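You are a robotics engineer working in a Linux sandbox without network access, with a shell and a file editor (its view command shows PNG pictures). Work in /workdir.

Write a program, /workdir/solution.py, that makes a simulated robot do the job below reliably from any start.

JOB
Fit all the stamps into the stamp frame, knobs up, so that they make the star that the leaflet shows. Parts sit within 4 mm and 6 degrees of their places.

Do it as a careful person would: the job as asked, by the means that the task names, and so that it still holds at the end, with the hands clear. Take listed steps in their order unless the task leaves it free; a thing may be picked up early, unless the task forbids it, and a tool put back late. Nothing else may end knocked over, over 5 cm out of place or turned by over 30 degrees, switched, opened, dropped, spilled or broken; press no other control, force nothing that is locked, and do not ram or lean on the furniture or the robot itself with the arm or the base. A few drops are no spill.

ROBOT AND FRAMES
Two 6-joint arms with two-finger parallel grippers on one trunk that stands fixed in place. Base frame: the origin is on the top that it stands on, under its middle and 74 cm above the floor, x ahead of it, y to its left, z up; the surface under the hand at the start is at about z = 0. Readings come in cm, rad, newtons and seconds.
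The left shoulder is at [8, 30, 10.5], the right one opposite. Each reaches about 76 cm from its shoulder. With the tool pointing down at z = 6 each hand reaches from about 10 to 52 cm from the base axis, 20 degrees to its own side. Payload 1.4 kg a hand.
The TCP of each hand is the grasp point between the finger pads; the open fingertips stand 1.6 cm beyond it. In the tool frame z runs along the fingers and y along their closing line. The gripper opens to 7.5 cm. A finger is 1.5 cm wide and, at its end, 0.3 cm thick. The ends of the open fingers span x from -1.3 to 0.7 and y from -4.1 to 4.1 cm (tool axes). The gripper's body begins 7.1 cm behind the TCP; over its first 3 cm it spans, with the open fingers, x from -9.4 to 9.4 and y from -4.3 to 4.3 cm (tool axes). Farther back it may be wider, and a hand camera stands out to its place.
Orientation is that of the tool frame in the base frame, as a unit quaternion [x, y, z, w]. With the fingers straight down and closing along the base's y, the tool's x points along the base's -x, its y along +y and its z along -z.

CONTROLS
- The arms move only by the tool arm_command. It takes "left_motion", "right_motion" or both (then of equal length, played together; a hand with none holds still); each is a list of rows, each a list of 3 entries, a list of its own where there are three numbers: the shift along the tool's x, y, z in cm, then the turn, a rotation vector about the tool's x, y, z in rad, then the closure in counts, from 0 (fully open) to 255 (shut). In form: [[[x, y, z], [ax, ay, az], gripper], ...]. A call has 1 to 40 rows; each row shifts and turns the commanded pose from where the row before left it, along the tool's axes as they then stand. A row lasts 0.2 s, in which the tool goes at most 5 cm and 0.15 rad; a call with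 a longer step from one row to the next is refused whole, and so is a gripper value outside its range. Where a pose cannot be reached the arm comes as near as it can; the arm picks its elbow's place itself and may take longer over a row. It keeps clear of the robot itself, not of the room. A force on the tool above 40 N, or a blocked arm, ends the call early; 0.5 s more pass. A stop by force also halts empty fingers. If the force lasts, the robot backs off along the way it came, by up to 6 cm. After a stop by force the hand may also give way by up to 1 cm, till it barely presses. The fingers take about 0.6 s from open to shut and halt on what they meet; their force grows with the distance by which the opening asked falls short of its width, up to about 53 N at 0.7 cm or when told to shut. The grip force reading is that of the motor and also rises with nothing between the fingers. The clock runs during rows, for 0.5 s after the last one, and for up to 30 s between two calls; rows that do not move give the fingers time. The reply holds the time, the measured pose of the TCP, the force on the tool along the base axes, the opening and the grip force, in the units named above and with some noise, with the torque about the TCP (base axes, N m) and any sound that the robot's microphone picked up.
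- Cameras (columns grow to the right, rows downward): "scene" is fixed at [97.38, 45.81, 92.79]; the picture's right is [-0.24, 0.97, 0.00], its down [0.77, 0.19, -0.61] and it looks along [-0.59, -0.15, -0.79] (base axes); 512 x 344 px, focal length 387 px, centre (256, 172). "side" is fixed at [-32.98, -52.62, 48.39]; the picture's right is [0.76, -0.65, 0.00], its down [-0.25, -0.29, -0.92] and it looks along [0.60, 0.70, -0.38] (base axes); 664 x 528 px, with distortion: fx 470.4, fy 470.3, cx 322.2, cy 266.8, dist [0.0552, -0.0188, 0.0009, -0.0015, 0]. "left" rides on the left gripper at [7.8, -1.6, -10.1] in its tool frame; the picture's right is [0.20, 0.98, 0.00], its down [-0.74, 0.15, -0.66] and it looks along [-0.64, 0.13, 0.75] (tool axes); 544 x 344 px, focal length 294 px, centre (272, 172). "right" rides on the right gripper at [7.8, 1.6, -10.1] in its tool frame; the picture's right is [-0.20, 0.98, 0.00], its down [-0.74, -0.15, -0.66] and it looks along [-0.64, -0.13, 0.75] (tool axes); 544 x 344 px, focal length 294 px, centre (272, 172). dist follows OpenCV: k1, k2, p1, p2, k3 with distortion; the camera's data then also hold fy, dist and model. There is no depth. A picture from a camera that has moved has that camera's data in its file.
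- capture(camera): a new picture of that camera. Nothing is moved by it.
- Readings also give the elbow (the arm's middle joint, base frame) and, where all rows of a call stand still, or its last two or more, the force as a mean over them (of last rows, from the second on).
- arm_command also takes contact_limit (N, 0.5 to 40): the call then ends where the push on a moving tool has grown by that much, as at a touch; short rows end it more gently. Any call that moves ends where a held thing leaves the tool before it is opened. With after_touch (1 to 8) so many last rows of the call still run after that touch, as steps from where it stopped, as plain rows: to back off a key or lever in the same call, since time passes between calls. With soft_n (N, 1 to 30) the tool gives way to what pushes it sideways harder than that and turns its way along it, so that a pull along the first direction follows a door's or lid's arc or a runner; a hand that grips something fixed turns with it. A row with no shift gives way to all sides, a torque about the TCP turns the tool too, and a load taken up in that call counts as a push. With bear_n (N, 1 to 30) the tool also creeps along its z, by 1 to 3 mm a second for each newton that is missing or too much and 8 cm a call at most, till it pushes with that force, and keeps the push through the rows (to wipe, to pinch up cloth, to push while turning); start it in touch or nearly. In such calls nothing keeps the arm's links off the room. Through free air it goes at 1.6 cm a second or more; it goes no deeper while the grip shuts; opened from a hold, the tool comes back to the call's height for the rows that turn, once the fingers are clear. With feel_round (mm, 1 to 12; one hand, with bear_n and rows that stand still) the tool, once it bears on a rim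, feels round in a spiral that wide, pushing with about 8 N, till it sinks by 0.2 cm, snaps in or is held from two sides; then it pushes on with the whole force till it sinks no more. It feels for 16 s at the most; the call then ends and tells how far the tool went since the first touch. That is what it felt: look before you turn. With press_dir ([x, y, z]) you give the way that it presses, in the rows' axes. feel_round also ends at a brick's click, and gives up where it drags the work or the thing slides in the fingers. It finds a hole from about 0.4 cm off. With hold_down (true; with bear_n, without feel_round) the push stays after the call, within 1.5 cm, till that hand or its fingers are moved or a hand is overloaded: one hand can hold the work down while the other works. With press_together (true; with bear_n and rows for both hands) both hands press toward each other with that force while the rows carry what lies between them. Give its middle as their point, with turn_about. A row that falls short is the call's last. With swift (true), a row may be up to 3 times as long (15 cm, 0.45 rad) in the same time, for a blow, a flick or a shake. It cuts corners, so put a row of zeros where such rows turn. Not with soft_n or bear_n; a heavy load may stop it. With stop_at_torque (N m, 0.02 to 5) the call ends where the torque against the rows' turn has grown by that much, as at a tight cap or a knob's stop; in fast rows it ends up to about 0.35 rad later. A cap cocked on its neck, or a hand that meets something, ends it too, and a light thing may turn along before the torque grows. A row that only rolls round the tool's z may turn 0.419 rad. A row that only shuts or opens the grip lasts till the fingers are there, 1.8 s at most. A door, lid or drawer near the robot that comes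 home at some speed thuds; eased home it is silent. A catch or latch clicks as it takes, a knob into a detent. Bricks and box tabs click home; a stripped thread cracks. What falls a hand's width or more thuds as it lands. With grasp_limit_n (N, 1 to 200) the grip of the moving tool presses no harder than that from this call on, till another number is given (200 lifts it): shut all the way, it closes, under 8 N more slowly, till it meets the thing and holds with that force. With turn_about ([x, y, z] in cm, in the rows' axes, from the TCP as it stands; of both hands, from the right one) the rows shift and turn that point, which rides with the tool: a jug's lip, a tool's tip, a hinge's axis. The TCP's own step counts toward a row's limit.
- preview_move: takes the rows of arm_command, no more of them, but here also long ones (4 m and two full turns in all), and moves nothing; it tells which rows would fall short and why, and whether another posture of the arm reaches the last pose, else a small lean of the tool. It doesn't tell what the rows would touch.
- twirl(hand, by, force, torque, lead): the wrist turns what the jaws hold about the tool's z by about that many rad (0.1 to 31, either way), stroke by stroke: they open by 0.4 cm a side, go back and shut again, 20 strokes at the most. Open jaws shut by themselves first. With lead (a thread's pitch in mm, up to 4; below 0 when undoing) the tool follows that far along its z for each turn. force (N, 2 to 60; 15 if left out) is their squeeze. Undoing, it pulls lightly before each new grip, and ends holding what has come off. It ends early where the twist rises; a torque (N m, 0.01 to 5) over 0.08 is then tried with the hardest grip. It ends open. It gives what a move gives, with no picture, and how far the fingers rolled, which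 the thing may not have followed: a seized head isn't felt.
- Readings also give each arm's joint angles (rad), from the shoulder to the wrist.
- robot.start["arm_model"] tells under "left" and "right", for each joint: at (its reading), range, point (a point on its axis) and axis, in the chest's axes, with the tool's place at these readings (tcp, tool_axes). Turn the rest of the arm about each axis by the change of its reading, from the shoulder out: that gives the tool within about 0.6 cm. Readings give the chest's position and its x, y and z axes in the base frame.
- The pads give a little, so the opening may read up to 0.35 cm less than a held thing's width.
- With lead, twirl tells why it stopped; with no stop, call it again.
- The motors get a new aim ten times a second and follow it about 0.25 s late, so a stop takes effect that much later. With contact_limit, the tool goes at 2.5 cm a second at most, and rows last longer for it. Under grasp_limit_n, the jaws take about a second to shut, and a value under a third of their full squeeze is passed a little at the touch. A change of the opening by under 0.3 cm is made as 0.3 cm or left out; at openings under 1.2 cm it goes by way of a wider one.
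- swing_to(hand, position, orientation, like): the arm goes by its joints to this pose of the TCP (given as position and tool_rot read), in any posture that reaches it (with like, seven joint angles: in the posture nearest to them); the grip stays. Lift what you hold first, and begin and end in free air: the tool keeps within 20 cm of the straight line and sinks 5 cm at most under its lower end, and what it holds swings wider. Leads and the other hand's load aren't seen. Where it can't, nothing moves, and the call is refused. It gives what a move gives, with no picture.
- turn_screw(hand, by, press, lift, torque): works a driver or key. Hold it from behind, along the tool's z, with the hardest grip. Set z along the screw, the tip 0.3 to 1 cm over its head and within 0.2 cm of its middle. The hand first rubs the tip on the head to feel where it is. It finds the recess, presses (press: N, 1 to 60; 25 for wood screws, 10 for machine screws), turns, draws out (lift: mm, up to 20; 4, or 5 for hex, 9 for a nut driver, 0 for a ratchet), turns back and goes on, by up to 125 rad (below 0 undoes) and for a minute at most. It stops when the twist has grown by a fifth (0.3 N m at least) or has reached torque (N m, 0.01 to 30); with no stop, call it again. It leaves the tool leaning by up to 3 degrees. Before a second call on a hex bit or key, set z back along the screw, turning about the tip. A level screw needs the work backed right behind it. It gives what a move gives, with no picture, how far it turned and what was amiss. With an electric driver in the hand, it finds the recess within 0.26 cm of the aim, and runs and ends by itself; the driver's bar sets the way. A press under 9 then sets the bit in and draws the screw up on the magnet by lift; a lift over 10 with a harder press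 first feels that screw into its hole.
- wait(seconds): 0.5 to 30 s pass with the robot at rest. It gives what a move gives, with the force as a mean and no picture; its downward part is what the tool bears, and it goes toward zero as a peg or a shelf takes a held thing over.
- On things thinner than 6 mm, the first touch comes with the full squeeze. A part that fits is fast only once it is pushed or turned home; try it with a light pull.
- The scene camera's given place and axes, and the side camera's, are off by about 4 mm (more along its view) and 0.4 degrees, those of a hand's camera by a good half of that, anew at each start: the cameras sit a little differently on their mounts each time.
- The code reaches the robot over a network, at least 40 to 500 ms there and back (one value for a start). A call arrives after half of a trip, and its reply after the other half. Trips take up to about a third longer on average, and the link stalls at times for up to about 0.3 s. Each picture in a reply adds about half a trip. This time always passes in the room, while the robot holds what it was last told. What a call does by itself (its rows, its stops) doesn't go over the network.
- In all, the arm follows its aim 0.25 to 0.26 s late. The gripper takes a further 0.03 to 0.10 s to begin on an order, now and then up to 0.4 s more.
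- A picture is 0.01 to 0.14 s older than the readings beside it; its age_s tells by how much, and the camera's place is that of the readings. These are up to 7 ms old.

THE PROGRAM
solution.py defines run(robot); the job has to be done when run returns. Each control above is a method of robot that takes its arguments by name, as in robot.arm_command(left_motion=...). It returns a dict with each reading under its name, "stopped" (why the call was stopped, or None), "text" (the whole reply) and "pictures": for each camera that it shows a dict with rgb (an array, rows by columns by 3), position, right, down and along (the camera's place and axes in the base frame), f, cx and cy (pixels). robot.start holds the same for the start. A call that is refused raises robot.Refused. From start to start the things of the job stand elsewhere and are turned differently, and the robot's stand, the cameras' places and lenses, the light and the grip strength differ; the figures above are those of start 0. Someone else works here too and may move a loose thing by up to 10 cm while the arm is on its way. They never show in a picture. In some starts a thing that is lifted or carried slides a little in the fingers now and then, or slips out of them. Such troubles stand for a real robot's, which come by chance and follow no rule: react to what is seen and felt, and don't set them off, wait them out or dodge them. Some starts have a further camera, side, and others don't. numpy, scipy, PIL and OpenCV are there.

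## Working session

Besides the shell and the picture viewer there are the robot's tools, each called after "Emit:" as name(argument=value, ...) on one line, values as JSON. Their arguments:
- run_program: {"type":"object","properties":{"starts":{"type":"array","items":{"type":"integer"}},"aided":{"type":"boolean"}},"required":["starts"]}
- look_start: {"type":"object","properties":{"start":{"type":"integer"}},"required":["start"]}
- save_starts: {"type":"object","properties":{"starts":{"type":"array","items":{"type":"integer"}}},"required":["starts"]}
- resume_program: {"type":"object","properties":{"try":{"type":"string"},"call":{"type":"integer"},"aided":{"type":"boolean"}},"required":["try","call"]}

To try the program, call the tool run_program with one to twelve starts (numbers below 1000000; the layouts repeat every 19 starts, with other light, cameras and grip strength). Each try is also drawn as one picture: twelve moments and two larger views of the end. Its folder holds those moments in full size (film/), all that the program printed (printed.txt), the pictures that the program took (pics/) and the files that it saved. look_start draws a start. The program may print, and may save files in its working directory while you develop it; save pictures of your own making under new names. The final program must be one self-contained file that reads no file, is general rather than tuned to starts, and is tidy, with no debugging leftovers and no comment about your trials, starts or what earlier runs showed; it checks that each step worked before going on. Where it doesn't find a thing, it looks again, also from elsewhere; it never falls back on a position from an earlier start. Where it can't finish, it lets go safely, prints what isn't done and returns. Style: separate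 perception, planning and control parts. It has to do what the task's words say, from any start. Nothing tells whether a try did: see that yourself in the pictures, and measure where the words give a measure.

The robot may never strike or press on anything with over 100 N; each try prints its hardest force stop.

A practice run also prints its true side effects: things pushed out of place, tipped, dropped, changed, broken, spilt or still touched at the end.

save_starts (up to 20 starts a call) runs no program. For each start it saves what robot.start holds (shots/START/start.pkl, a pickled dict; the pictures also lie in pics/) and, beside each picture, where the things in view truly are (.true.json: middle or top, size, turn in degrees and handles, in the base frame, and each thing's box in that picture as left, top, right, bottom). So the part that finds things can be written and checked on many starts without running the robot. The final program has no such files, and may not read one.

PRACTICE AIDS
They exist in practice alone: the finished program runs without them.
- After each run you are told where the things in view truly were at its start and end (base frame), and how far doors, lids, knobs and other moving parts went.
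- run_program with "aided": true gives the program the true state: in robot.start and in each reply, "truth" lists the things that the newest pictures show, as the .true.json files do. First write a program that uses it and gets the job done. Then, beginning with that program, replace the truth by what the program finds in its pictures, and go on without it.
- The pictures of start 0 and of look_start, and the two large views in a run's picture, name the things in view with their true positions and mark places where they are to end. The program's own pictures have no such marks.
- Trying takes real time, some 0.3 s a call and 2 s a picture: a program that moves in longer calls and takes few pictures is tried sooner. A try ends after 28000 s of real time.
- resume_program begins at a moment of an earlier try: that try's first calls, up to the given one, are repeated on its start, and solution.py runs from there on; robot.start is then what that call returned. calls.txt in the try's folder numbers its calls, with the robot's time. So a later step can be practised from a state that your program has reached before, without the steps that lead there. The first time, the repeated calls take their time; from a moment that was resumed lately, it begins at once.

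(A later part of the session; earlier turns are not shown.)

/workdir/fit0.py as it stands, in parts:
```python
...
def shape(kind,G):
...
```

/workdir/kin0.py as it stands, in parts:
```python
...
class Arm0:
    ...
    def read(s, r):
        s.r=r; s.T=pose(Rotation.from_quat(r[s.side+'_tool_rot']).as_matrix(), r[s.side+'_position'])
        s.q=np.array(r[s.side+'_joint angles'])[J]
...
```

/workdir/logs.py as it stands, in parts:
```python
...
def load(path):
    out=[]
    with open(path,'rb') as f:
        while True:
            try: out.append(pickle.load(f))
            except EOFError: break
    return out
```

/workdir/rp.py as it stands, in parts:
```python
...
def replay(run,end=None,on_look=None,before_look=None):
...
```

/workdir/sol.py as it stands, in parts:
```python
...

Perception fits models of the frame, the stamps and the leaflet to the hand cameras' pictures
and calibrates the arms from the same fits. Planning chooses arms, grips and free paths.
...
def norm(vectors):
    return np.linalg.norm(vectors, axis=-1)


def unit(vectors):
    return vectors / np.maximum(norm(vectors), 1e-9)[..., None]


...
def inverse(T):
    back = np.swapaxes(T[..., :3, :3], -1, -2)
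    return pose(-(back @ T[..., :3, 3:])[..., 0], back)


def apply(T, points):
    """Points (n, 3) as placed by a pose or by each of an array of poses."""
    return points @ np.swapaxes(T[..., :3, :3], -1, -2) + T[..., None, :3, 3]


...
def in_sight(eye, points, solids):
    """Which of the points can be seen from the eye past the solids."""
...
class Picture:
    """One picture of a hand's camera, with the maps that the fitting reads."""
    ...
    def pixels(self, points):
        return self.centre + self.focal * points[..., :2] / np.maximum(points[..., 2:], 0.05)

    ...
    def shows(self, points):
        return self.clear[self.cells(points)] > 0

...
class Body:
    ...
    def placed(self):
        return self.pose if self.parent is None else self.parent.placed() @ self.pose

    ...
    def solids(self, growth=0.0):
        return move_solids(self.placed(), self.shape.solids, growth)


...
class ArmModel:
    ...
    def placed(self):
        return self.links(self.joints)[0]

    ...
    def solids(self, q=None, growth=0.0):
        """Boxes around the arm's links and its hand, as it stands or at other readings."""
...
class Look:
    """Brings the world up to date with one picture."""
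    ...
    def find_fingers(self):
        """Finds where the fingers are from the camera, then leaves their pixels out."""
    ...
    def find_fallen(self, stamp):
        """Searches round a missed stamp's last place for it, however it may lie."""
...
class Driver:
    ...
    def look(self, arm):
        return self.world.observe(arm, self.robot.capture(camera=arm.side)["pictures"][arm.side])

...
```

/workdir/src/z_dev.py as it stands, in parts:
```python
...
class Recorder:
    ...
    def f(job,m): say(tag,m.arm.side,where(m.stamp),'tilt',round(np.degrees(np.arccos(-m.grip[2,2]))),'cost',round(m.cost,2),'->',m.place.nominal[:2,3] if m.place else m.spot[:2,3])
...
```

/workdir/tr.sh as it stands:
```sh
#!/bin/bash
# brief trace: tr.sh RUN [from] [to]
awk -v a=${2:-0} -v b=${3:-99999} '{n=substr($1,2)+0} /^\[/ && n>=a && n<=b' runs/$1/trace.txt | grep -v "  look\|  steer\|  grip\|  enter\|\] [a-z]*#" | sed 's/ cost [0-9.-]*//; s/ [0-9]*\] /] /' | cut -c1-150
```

```bash
cd /workdir; ./tr.sh 013_start1009 | grep -v "PLACED\|PUT" | awk '/DROP/{p=1} p' | cut -c1-140 | head -120
```

```text
[208 325s] DROP white#96(28.3,-24.9,7.59,5/3.7)
[209 326s] SETBACK the stamp has slipped out
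[211 327s] FOUND white#96(29.0,-26.7,1.61,32/0.0) 1 0.94 0.73 [ 28.97 -26.66   3.61]
[213 336s] FOUND white#96(29.0,-26.7,1.61,32/0.0) 2 0.94 0.88 [ 28.96 -26.69   3.61]
[213 336s] PICK right white#96(29.0,-26.7,1.61,32/0.0) tilt 10 -> [ 8.47 -0.  ]
[251 370s] PICK right white#162(44.4,2.3,0.01,-41/0.0) tilt 20 -> [-8.47  0.  ]
[293 408s] PICK right white#132(47.9,-51.1,0.01,77/0.0) tilt 20 -> [0.   8.47]
[325 440s] PICK right white#180(23.5,11.4,0.01,123/0.0) tilt 20 -> [-0.   -8.47]
[366 477s] PICK left red#78(47.2,14.1,0.01,-100/0.0) tilt 10 -> [16.   -1.87]
[375 491s] RELAY left red#78(47.3,14.2,8.14,-101/0.5) tilt 10 -> [16.   -1.88]
[383 501s] PICK right red#78(16.0,-1.7,-0.00,-159/0.0) tilt 10 -> [ 6.77 -3.39]
[394 523s] DROP red#78(44.0,-32.3,7.41,140/3.6)
[395 524s] SETBACK the stamp has slipped out
[396 525s] SETBACK the arm fell short
[398 526s] TRUTH small triangle stamp[50.2, -38.3, 2.5]t90
[418 562s] FOUND red#78(50.0,-36.9,4.13,84/117.1) 1 0.78 0.15 [ 48.8  -38.24   3.22]
[442 605s] FOUND red#78(50.2,-37.0,3.90,85/117.2) 2 0.59 0.5 [ 49.01 -38.28   2.99]
[442 605s] PICK right red#78(50.2,-37.0,3.90,85/117.2) tilt 90 -> [ 16.  -57.9]
[444 607s] FOUND red#78(50.3,-37.0,3.88,84/116.7) 3 0.67 0.25 [ 49.07 -38.3    2.98]
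[446 609s] FOUND red#78(47.6,-40.4,3.44,9/70.2) 1 0.84 0.31 [ 49.05 -39.22   4.12]
[446 609s] SETBACK the stamp lies differently than planned
[449 614s] FOUND red#78(47.1,-40.0,4.05,8/72.8) 2 0.79 0.51 [ 48.7  -38.92   4.64]
[449 614s] PICK right red#78(47.1,-40.0,4.05,8/72.8) tilt 70 -> [16.  -1.9]
[451 618s] FOUND red#78(47.3,-40.2,4.00,8/72.4) 3 0.73 0.39 [ 48.83 -39.13   4.6 ]
[453 620s] FOUND red#78(47.3,-40.3,3.95,8/72.2) 4 0.61 0.13 [ 48.85 -39.15   4.56]
[455 622s] SETBACK the fingers did not close on the knob
[458 625s] FOUND red#78(47.3,-40.3,3.92,8/72.1) 5 0.71 0.28 [ 48.87 -39.17   4.53]
[458 625s] PICK right red#78(47.3,-40.3,3.92,8/72.1) tilt 80 -> [ 42.  -45.9]
[460 627s] SETBACK the red one isn't where it was expected
[466 640s] FOUND red#78(50.8,-38.4,1.26,171/89.5) 1 0.78 0.19 [ 51.75 -40.2    1.28]
[506 706s] FOUND red#78(49.1,-36.2,6.26,83/108.4) 1 0.55 0.15 [ 47.55 -37.34   5.63]
[530 745s] FOUND red#78(49.2,-36.0,5.63,83/108.0) 2 0.76 0.05 [ 47.66 -37.14   5.01]
[530 745s] PICK right red#102(44.6,-69.3,-0.01,-81/0.1) tilt 35 -> [ 28.   -59.91]
[540 757s] RELAY right red#102(44.5,-69.2,6.98,-82/0.5) tilt 35 -> [ 28.   -59.91]
[549 768s] PICK right red#102(27.9,-59.9,0.00,-80/0.0) tilt 10 -> [-6.77  3.39]
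[575 794s] PICK left red#114(64.9,17.3,-0.02,-158/0.0) tilt 42 -> [20.   -9.89]
[585 810s] RELAY left red#114(64.3,17.6,6.58,-158/0.8) tilt 42 -> [20.   -9.89]
[595 824s] PICK right red#114(20.0,-9.9,-0.00,140/0.0) tilt 10 -> [-3.39 -6.77]
[606 846s] DROP red#114(43.9,-25.6,7.22,50/4.0)
[607 848s] SETBACK the stamp has slipped out
[608 848s] SETBACK the arm fell short
[610 850s] TRUTH small triangle stamp[50.2, -38.3, 2.5]t90 small triangle stamp[41.9, -24.6, 3.1]t37
[610 850s] FOUND red#114(40.4,-22.9,2.50,43/36.0) 1 0.91 0.76 [ 41.27 -23.76   4.11]
[612 855s] FOUND red#114(40.5,-22.9,2.36,43/35.5) 2 0.87 0.74 [ 41.27 -23.72   3.99]
[612 855s] PICK right red#114(40.5,-22.9,2.36,43/35.5) tilt 40 -> [20.  -9.9]
[614 858s] FOUND red#114(40.6,-22.8,2.23,43/35.7) 3 0.87 0.95 [ 41.39 -23.68   3.86]
[616 859s] FOUND red#114(40.6,-22.8,2.24,43/35.8) 4 0.79 0.85 [ 41.4  -23.68   3.86]
[623 866s] RELAY right red#114(40.7,-22.8,7.74,43/35.9) tilt 40 -> [20.  -9.9]
[633 879s] TRUTH small triangle stamp[50.2, -38.3, 2.5]t90
[633 879s] PICK right red#114(20.1,-9.9,0.00,140/0.0) tilt 10 -> [3.39 6.77]
[667 912s] PICK right red#150(57.9,-57.9,-0.00,70/0.0) tilt 42 -> [ 28.   -59.89]
[676 924s] RELAY right red#150(57.4,-57.7,6.25,70/1.2) tilt 42 -> [ 28.   -59.89]
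[689 939s] PICK right red#150(28.0,-59.8,0.00,39/0.0) tilt 10 -> [-3.39 -6.77]
[718 966s] SETBACK no stamp can be fetched
[718 966s] PICK right red#78(49.1,-36.1,5.63,83/108.0) tilt 70 -> [ 28.   -59.92]
[718 966s] SETBACK no way is free
[718 966s] PICK right red#78(49.1,-36.1,5.63,83/108.0) tilt 60 -> [ 24.   -45.92]
[720 977s] SETBACK the red one isn't where it was expected
[722 982s] FOUND red#78(47.4,-40.0,2.67,-164/66.7) 1 0.76 0.3 [ 48.73 -38.77   3.46]
[724 987s] FOUND red#78(47.2,-39.9,2.96,-165/68.0) 2 0.74 0.26 [ 48.59 -38.74   3.71]
[724 987s] PICK right red#78(47.2,-39.9,2.96,-165/68.0) tilt 70 -> [20.   -9.92]
[726 990s] FOUND red#78(47.0,-39.9,3.15,-166/67.9) 3 0.73 0.46 [ 48.44 -38.65   3.9 ]
[728 992s] FOUND red#78(47.2,-39.9,3.01,-166/67.5) 4 0.69 0.24 [ 48.54 -38.73   3.77]
[732 996s] SETBACK the fingers did not close on the knob
[735 999s] TRUTH small triangle stamp[50.3, -38.5, 2.5]t90
[735 999s] FOUND red#78(47.2,-40.0,3.00,-166/67.5) 5 0.6 0.18 [ 48.55 -38.74   3.76]
[735 999s] SETBACK no stamp can be fetched
[735 999s] PICK right red#78(47.2,-40.0,3.00,-166/67.5) tilt 80 -> [ 12.   -63.92]
[737 1001s] SETBACK the red one isn't where it was expected
[739 1005s] FOUND red#78(47.1,-40.0,3.04,-166/67.9) 6 0.77 0.28 [ 48.53 -38.74   3.8 ]
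[739 1005s] PICK right red#78(47.1,-40.0,3.04,-166/67.9) tilt 60 -> [14.    6.08]
[741 1008s] FOUND red#78(46.4,-39.6,4.67,-164/72.6) 1 0.48 0.21 [ 47.94 -38.47   5.27]
[741 1008s] SETBACK the stamp lies differently than planned
[743 1012s] FOUND red#78(46.4,-39.9,4.00,-163/66.9) 2 0.75 0.37 [ 47.83 -38.68   4.78]
[743 1012s] PICK right red#78(46.4,-39.9,4.00,-163/66.9) tilt 60 -> [ 36.   -57.92]
[745 1015s] FOUND red#78(46.7,-39.9,3.73,-164/67.5) 3 0.61 0.58 [ 48.11 -38.75   4.49]
[747 1016s] FOUND red#78(46.9,-40.0,3.59,-164/67.8) 4 0.58 0.32 [ 48.27 -38.79   4.35]
[750 1020s] SETBACK the fingers did not close on the knob
[753 1023s] FOUND red#78(46.6,-39.6,4.02,-178/72.8) 5 0.79 0.54 [ 48.16 -38.53   4.61]
[753 1023s] SETBACK no stamp can be fetched
[758 1031s] FOUND red#78(46.7,-39.7,3.51,-174/68.9) 1 0.77 0.28 [ 48.12 -38.52   4.23]
[764 1042s] FOUND red#78(50.2,-38.3,4.91,96/122.6) 1 0.74 0.05 [ 49.31 -39.69   3.84]
[782 1070s] FOUND red#78(50.2,-38.3,4.97,96/122.3) 2 0.64 0.07 [ 49.28 -39.69   3.9 ]
[850 1183s] LACKING ['red']
[850 1183s] PICK right red#78(50.2,-38.3,4.97,96/122.3) tilt 90 -> [ 12.   -53.93]
[852 1187s] FOUND red#78(50.5,-39.2,2.34,153/89.2) 1 0.91 0.08 [ 48.55 -39.78   2.37]
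[852 1187s] SETBACK the stamp lies differently than planned
[852 1187s] LACKING ['red']
[852 1187s] PICK right red#78(50.5,-39.2,2.34,153/89.2) tilt 50 -> [ 36.   -43.93]
[854 1194s] FOUND red#78(50.5,-39.2,1.62,152/88.2) 2 0.73 0.1 [ 48.57 -39.75   1.68]
[854 1194s] SETBACK the stamp lies differently than planned
[854 1194s] LACKING ['red']
[854 1194s] PICK right red#78(50.5,-39.2,1.62,152/88.2) tilt 90 -> [44.   -7.93]
[860 1201s] FOUND red#78(48.6,-39.2,2.31,-124/90.9) 1 0.74 0.74 [ 50.48 -38.61   2.28]
[860 1201s] SETBACK the stamp lies differently than planned
[860 1201s] LACKING ['red']
[860 1201s] SETBACK no stamp can be fetched
[862 1207s] FOUND red#78(48.6,-39.7,1.73,-122/89.2) 2 0.86 0.8 [ 50.52 -39.11   1.76]
[878 1228s] FOUND red#78(48.6,-39.7,1.68,-119/90.0) 3 0.86 0.64 [ 50.54 -39.16   1.68]
[906 1276s] FOUND red#78(48.6,-39.7,1.71,-118/90.3) 4 0.89 0.5 [ 50.52 -39.14   1.7 ]
[912 1282s] FOUND red#78(48.6,-39.7,1.71,-118/90.2) 5 0.91 0.93 [ 50.53 -39.14   1.7 ]
[932 1315s] FOUND red#78(48.6,-39.7,1.71,-118/90.3) 6 0.96 0.88 [ 50.52 -39.14   1.7 ]
[934 1317s] FOUND red#78(48.6,-39.7,1.71,-118/90.2) 7 0.87 0.5 [ 50.52 -39.14   1.7 ]
[954 1351s] LACKING ['red']
[954 1351s] PICK right red#78(48.6,-39.7,1.70,-118/90.2) tilt 100 -> [12.   -7.92]
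[956 1355s] FOUND red#78(48.6,-39.7,1.70,-118/90.1) 8 0.89 0.93 [ 50.53 -39.14   1.7 ]
[958 1357s] FOUND red#78(48.6,-39.7,1.70,-118/90.2) 9 0.93 0.87 [ 50.52 -39.14   1.7 ]
[964 1364s] RELAY right red#78(48.4,-40.0,9.41,-124/89.6) tilt 99 -> [12.   -7.92]
[965 1368s] SETBACK the arm fell short
[967 1368s] RELAY right red#78(12.5,-9.2,8.44,-41/48.1) tilt 100 -> [22.    6.08]
[978 1380s] FOUND red#78(21.2,5.3,-0.00,-48/0.0) 1 0.86 0.77 [21.16  5.29  2.  ]
[978 1380s] LACKING ['red']
[978 1380s] PICK right red#78(21.2,5.3,-0.00,-48/0.0) tilt 10 -> [ 6.77 -3.39]
[980 1382s] FOUND red#78(21.1,5.2,-0.00,-49/0.0) 2 1.0 0.96 [21.14  5.23  2.  ]
[1011 1413s] PICK right teal#126(31.0,-50.0,-0.00,17/0.0) tilt 10 -> [6.77 3.39]
[1037 1438s] PICK right teal#108(15.2,-45.8,-0.01,-140/0.1) tilt 10 -> [-6.77 -3.39]
[1060 1462s] PICK left teal#120(54.5,7.4,-0.00,130/0.1) tilt 28 -> [24.    8.07]
[1070 1477s] RELAY left teal#120(54.4,7.7,7.67,129/0.3) tilt 28 -> [24.    8.07]
[1082 1490s] PICK right teal#120(24.0,8.1,0.00,100/0.0) tilt 10 -> [ 3.39 -6.77]
[1093 1514s] DROP teal#120(43.4,-27.8,7.08,-39/4.2)
```

```bash
cd /workdir; cat ov.py; ./tr.sh 013_start1009 1090 | grep -v "PLACED\|PUT" | cut -c1-140 | head -30; python ov.py 013_start1009 398 418 446 453 466 956
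```

```text
import sys,cv2,numpy as np
run=sys.argv[1]; ims=[]
for n in sys.argv[2:]:
    im=cv2.imread(f'runs/{run}/ov/{int(n):04d}.jpg'); cv2.putText(im,n,(5,20),0,.7,(255,0,255),2); ims.append(im)
if len(ims)>4: ims=[cv2.resize(i,None,fx=.7,fy=.7,interpolation=cv2.INTER_AREA) for i in ims]
c=1 if len(ims)==1 else 2 if len(ims)<=4 else 3
while len(ims)%c: ims.append(ims[0]*0)
cv2.imwrite('v/a.png',np.vstack([np.hstack(ims[k:k+c]) for k in range(0,len(ims),c)]))
[1093 1514s] DROP teal#120(43.4,-27.8,7.08,-39/4.2)
[1094 1515s] SETBACK the stamp has slipped out
[1095 1516s] SETBACK the arm fell short
[1097 1518s] TRUTH small triangle stamp[35.4, -24.8, 2.5]t90
[1097 1518s] FOUND teal#120(33.6,-24.9,3.49,106/89.1) 1 0.97 0.93 [ 35.55 -24.88   3.52]
[1099 1523s] FOUND teal#120(33.5,-24.9,3.64,105/88.7) 2 0.91 0.54 [ 35.5  -24.9    3.68]
[1099 1523s] PICK right teal#120(33.5,-24.9,3.64,105/88.7) tilt 90 -> [22.    6.09]
[1101 1525s] FOUND teal#120(33.5,-24.9,3.68,106/89.0) 3 0.95 0.93 [ 35.45 -24.9    3.72]
[1103 1527s] FOUND teal#120(33.4,-24.9,3.69,106/89.1) 4 0.91 0.87 [ 35.45 -24.9    3.73]
[1109 1534s] RELAY right teal#120(33.6,-24.9,9.65,106/89.8) tilt 90 -> [22.    6.09]
[1118 1546s] PICK right teal#120(21.7,5.6,0.00,156/0.0) tilt 10 -> [-3.39  6.77]
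[1148 1574s] PICK right teal#156(54.9,-67.2,0.00,37/0.1) tilt 42 -> [ 30.   -51.91]
[1159 1588s] RELAY right teal#156(54.7,-67.0,7.25,38/0.1) tilt 42 -> [ 30.   -51.91]
[1169 1600s] PICK right teal#156(29.9,-51.8,0.00,40/0.0) tilt 10 -> [ 3.39 -6.77]
[1180 1616s] DROP teal#156(33.8,-29.0,7.66,-39/4.0)
[1181 1617s] SETBACK the stamp has slipped out
[1183 1618s] FOUND teal#156(36.8,-27.3,1.61,-43/0.0) 1 0.98 0.96 [ 36.78 -27.25   3.61]
[1185 1622s] FOUND teal#156(36.8,-27.3,1.61,-42/0.0) 2 0.91 0.96 [ 36.81 -27.28   3.61]
[1185 1622s] PICK right teal#156(36.8,-27.3,1.61,-42/0.0) tilt 10 -> [ 3.39 -6.77]
[1213 1647s] PICK right yellow#168(30.6,-3.3,0.01,21/0.0) tilt 10 -> [0. 0.]
```

View /workdir/v/a.png

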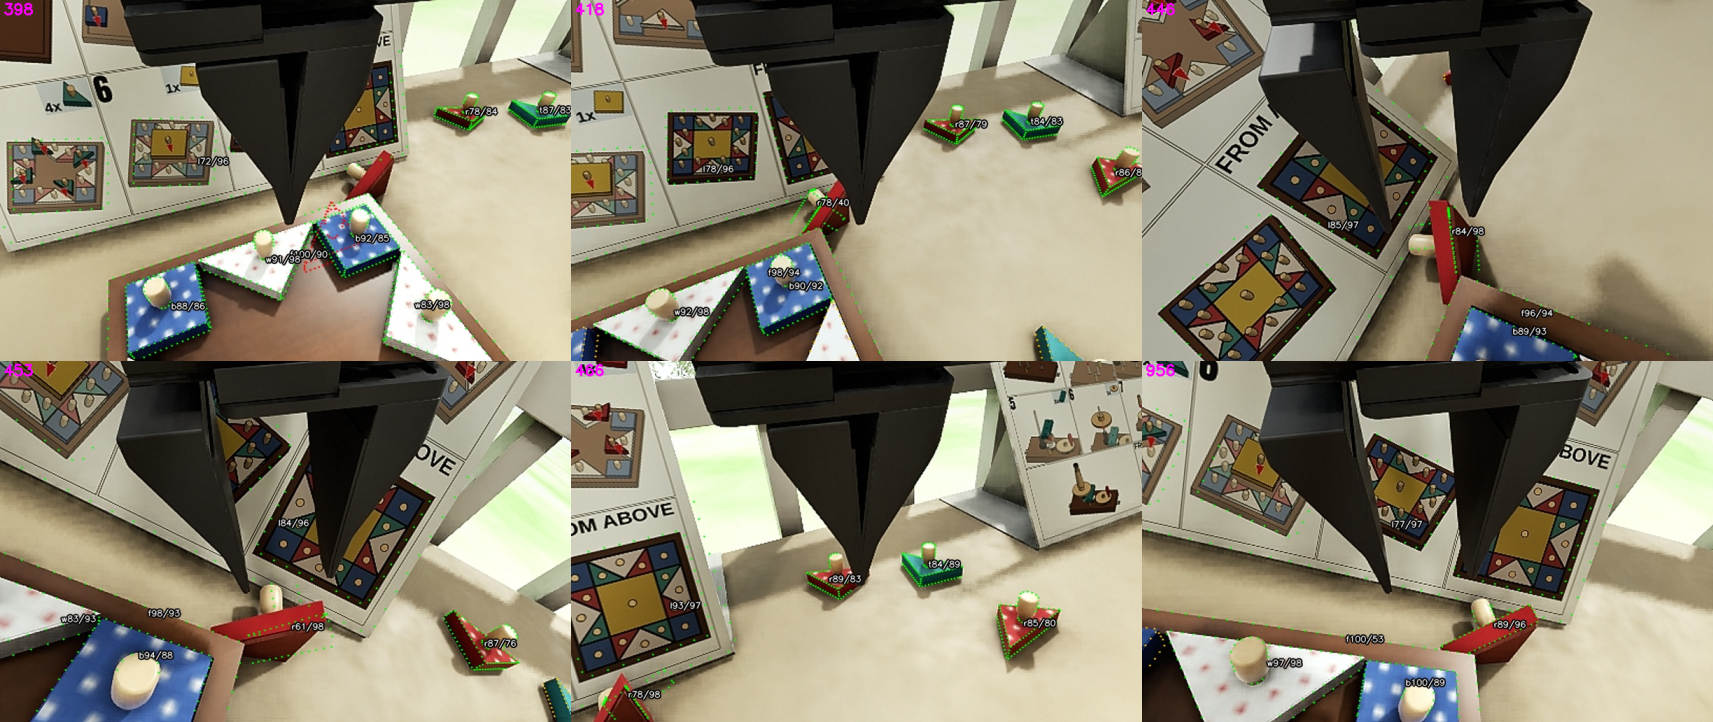

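```bash
cd /workdir; export OMP_NUM_THREADS=1; cat > mk.py <<'EOF'
# caches worlds at all looks in ranges, with find_fallen off
import sys; from wc import *
Look.find_fallen=lambda *a: None
run=sys.argv[1]; rs=[tuple(map(int,a.split('-'))) for a in sys.argv[2:]]
def on(i,w,look,r):
    if any(a<=i<=b for a,b in rs):
        with open(f'cache/f_{run}_{i}.pkl','wb') as h: P(h).dump((w,look.arm.side,r['pictures'][look.arm.side]))
replay(run,max(b for a,b in rs)+1,on)
EOF
(timeout 900 python mk.py 012_start35 588-683 > o1.txt 2>&1; timeout 900 python mk.py 013_start1010 598-602 732-739 > o3.txt 2>&1 ) & timeout 560 python mk.py 013_start1009 397-470 609-617 718-960 1096-1104 > o2.txt 2>&1; ls cache | grep -c "^f_"; cat o1.txt o2.txt o3.txt
```

```text
206
```

```bash
cd /workdir; export OMP_NUM_THREADS=1; cat > ft.py <<'EOF'
# test of find_fallen on cached looks
import sys,glob,time; from wc import *
CASES=[('013_start1009',397,470,'red',(44,-32.3),(48.6,-39.6,1.7),(50.53,-39.04,1.7)),('013_start1009',718,960,'red',(44,-32.3),(48.6,-39.7,1.7),(50.53,-39.14,1.7)),
('013_start1009',609,617,'red',(43.9,-25.6),(40.6,-22.8,2.24),(41.4,-23.68,3.86)),('013_start1009',1096,1104,'teal',(43.4,-27.8),(33.4,-24.9,3.69),(35.45,-24.9,3.73)),
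('012_start35',588,683,'yellow',(32.7,-18),(33.4,-9,5.59),(33.4,-9,7.59)),('013_start1010',598,602,'teal',(27,29.6),(26.1,33.6,0),(26.1,33.6,2)),('013_start1010',732,739,'teal',(27.2,24.6),(33.6,18,3.01),(33.75,18.65,4.89))]
import os
if os.path.exists('cases.py'): exec(open('cases.py').read())
def load_case(run,i,colour,lost,o):
    w,side,shot=U(open(f'cache/f_{run}_{i}.pkl','rb')).load(); arm=w.arms[side]
    c=[s for s in w.stamps if s.shape.name==colour and s.taken is not None]
    near=[s for s in c if norm(s.placed()[:3,3]-o)<2 and not s.missed]; ms=[s for s in c if s.missed]
    s=(near or ms or c)[0] if near or not ms else min(ms,key=lambda s:norm(s.placed()[:2,3]-lost))
    s.missed=True; s.lost_at=np.r_[lost,0]; s.sightings=0
    look=Look(w,arm,Picture(shot)); look.find_fingers(); return w,look,s,shot
if __name__=='__main__':
    part,parts=map(int,sys.argv[1].split('/')); n=0
    for ci,(run,a,b,colour,lost,o,k) in enumerate(CASES):
        if len(sys.argv)>2 and str(ci) not in sys.argv[2:]: continue
        o,k=np.array(o),np.array(k); ax=unit(k-o); out=[]
        for i in sorted(int(f[:-4].split('_')[-1]) for f in glob.glob(f'cache/f_{run}_*.pkl')):
            if not a<=i<=b: continue
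            n+=1
            if n%parts!=part: continue
            w,look,s,shot=load_case(run,i,colour,lost,o)
            cam=look.arm.camera.placed(); p=apply(inverse(cam),np.array([o+ax*t for t in (0,1,2,3.5)])); d=norm(p[1])
            vis=(look.picture.shows(p)&in_sight(cam[:3,3],np.array([o+ax*t for t in (0,1,2,3.5)]),w.solids())).mean()
            t=time.time(); look.find_fallen(s); t=time.time()-t
            if s.missed: r='-' if vis<.5 or d>34 else f'{i}:none(v{vis:.1f},d{d:.0f})'
            else:
                P=s.placed(); ang=np.degrees(np.arccos(np.clip(P[:3,2]@ax,-1,1))); e=norm(P[:3,3]-o); f=look.fits[s]
                r=f"{i}:{'ok' if ang<15 and e<1.5 else 'WRONG'}({e:.1f},{ang:.0f}|m{f.matched*100:.0f}k{f.knob*100:.0f}s{f.seen*100:.0f})"
            out.append(r)
        print(ci,colour,' '.join(out),flush=True)
EOF
(timeout 560 python ft.py 0/2 > o1.txt 2>&1 &); time timeout 560 python ft.py 1/2 > o2.txt 2>&1; sleep 10; cat o1.txt o2.txt
```

```text
0 red 400:WRONG(3.8,36|m67k21s100) - - - - - - - - - 442:WRONG(1.4,60|m82k7s62) 446:WRONG(1.0,29|m82k34s88) 451:WRONG(3.5,28|m71k25s94) 458:WRONG(3.4,28|m69k17s95) 462:none(v1.0,d30) 466:WRONG(1.9,79|m76k44s74) -
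1 red 720:none(v1.0,d30) 724:WRONG(1.9,31|m79k55s98) 728:WRONG(1.7,36|m81k43s94) 737:none(v1.0,d23) 741:WRONG(3.9,25|m73k31s94) 745:WRONG(1.2,27|m79k28s95) 753:WRONG(2.1,11|m83k18s63) 758:WRONG(2.5,31|m77k28s98) - - - - - - - - - - - - - - - - - - - - - - 854:WRONG(4.6,5|m79k25s66) 858:WRONG(3.9,3|m84k17s96) 862:WRONG(1.4,30|m75k14s80) - - - - - - - - - - - 912:WRONG(5.7,144|m73k7s97) - - - - 932:none(v0.5,d24) - - - - - 958:WRONG(1.3,34|m81k52s95)
2 red 612:ok(0.4,1|m89k74s94) 616:ok(0.1,1|m79k90s89)
3 teal 1099:WRONG(3.1,54|m75k65s100) 1103:ok(0.2,1|m91k87s68)
4 yellow - 594:ok(0.1,0|m100k95s90) 598:none(v1.0,d21) - - - 615:ok(0.2,0|m100k96s85) - - - - - - - - 652:ok(0.1,0|m96k88s73) - - - 669:ok(0.1,0|m99k96s69) - - -
5 teal 601:WRONG(0.5,25|m69k12s95)
6 teal 735:WRONG(0.0,31|m93k96s94) 739:WRONG(0.2,31|m97k96s94)
0 red 398:none(v1.0,d33) - - - 414:WRONG(9.8,32|m84k30s66) 418:WRONG(1.4,38|m82k27s84) - - - - - 444:WRONG(1.5,37|m78k27s97) 449:WRONG(0.8,24|m77k43s97) 453:WRONG(1.0,30|m76k27s97) 460:WRONG(3.9,40|m71k6s96) - -
1 red - 722:WRONG(2.0,34|m76k30s98) 726:WRONG(4.8,144|m76k12s95) 735:WRONG(3.1,34|m79k52s95) 739:WRONG(3.4,32|m77k26s97) 743:WRONG(1.9,34|m75k33s98) 747:WRONG(0.9,28|m79k43s92) 756:WRONG(4.1,156|m74k15s97) 760:WRONG(4.4,39|m84k28s65) 764:WRONG(5.1,50|m71k37s97) - - - - - - - - - - - - 818:WRONG(7.6,21|m76k24s77) - - - - - - - 852:WRONG(2.0,1|m48k20s87) 856:WRONG(5.0,3|m80k20s95) 860:ok(1.2,2|m78k66s100) - - - - - - - - - - - - - - - - - 934:WRONG(0.8,34|m81k50s88) - - - - 956:WRONG(4.5,151|m77k5s97)
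2 red 610:ok(0.3,1|m91k76s94) 614:ok(0.3,1|m89k95s85)
3 teal 1097:WRONG(1.5,16|m78k46s78) 1101:ok(0.1,0|m94k93s68)
4 yellow 588:ok(0.0,0|m98k96s92) 592:ok(0.1,0|m87k96s100) 596:ok(0.1,0|m96k88s80) - - - - - - 625:ok(0.1,0|m99k96s62) - - - - - - - - - 667:ok(0.2,0|m99k96s84) - 675:WRONG(5.8,151|m83k40s71) 679:ok(0.2,0|m98k88s92)
5 teal 599:WRONG(5.4,110|m79k12s87)
6 teal 733:WRONG(0.1,31|m90k76s86) 737:WRONG(0.2,31|m95k96s94)
real	1m5.248s
user	1m4.451s
sys	0m0.327s
```

```bash
cd /workdir; export OMP_NUM_THREADS=1; cat > t36.py <<'EOF'
from ft import *
w,look,s,shot=load_case('013_start1009',958,'red',(44,-32.3),np.array([48.6,-39.7,1.7]))
ims=[]
for i in (446,453,728,747,958,932):
    w,look,s,shot=load_case('013_start1009',i,'red',(44,-32.3),np.array([48.6,-39.7,1.7]))
    uv=look.picture.pixels(apply(inverse(look.arm.camera.placed()),np.array([[49.5,-39.4,2.0]])))[0].astype(int)
    im=np.pad(shot['rgb'],((80,80),(80,80),(0,0)))[uv[1]+20:uv[1]+140,uv[0]+20:uv[0]+140][::-1,::-1,::-1]
    ims.append(cv2.resize(im,None,fx=4,fy=4,interpolation=cv2.INTER_CUBIC))
cv2.imwrite('v/a.png',np.vstack([np.hstack(ims[:3]),np.hstack(ims[3:])]))
EOF
python t36.py
```

```text
(no output)
```

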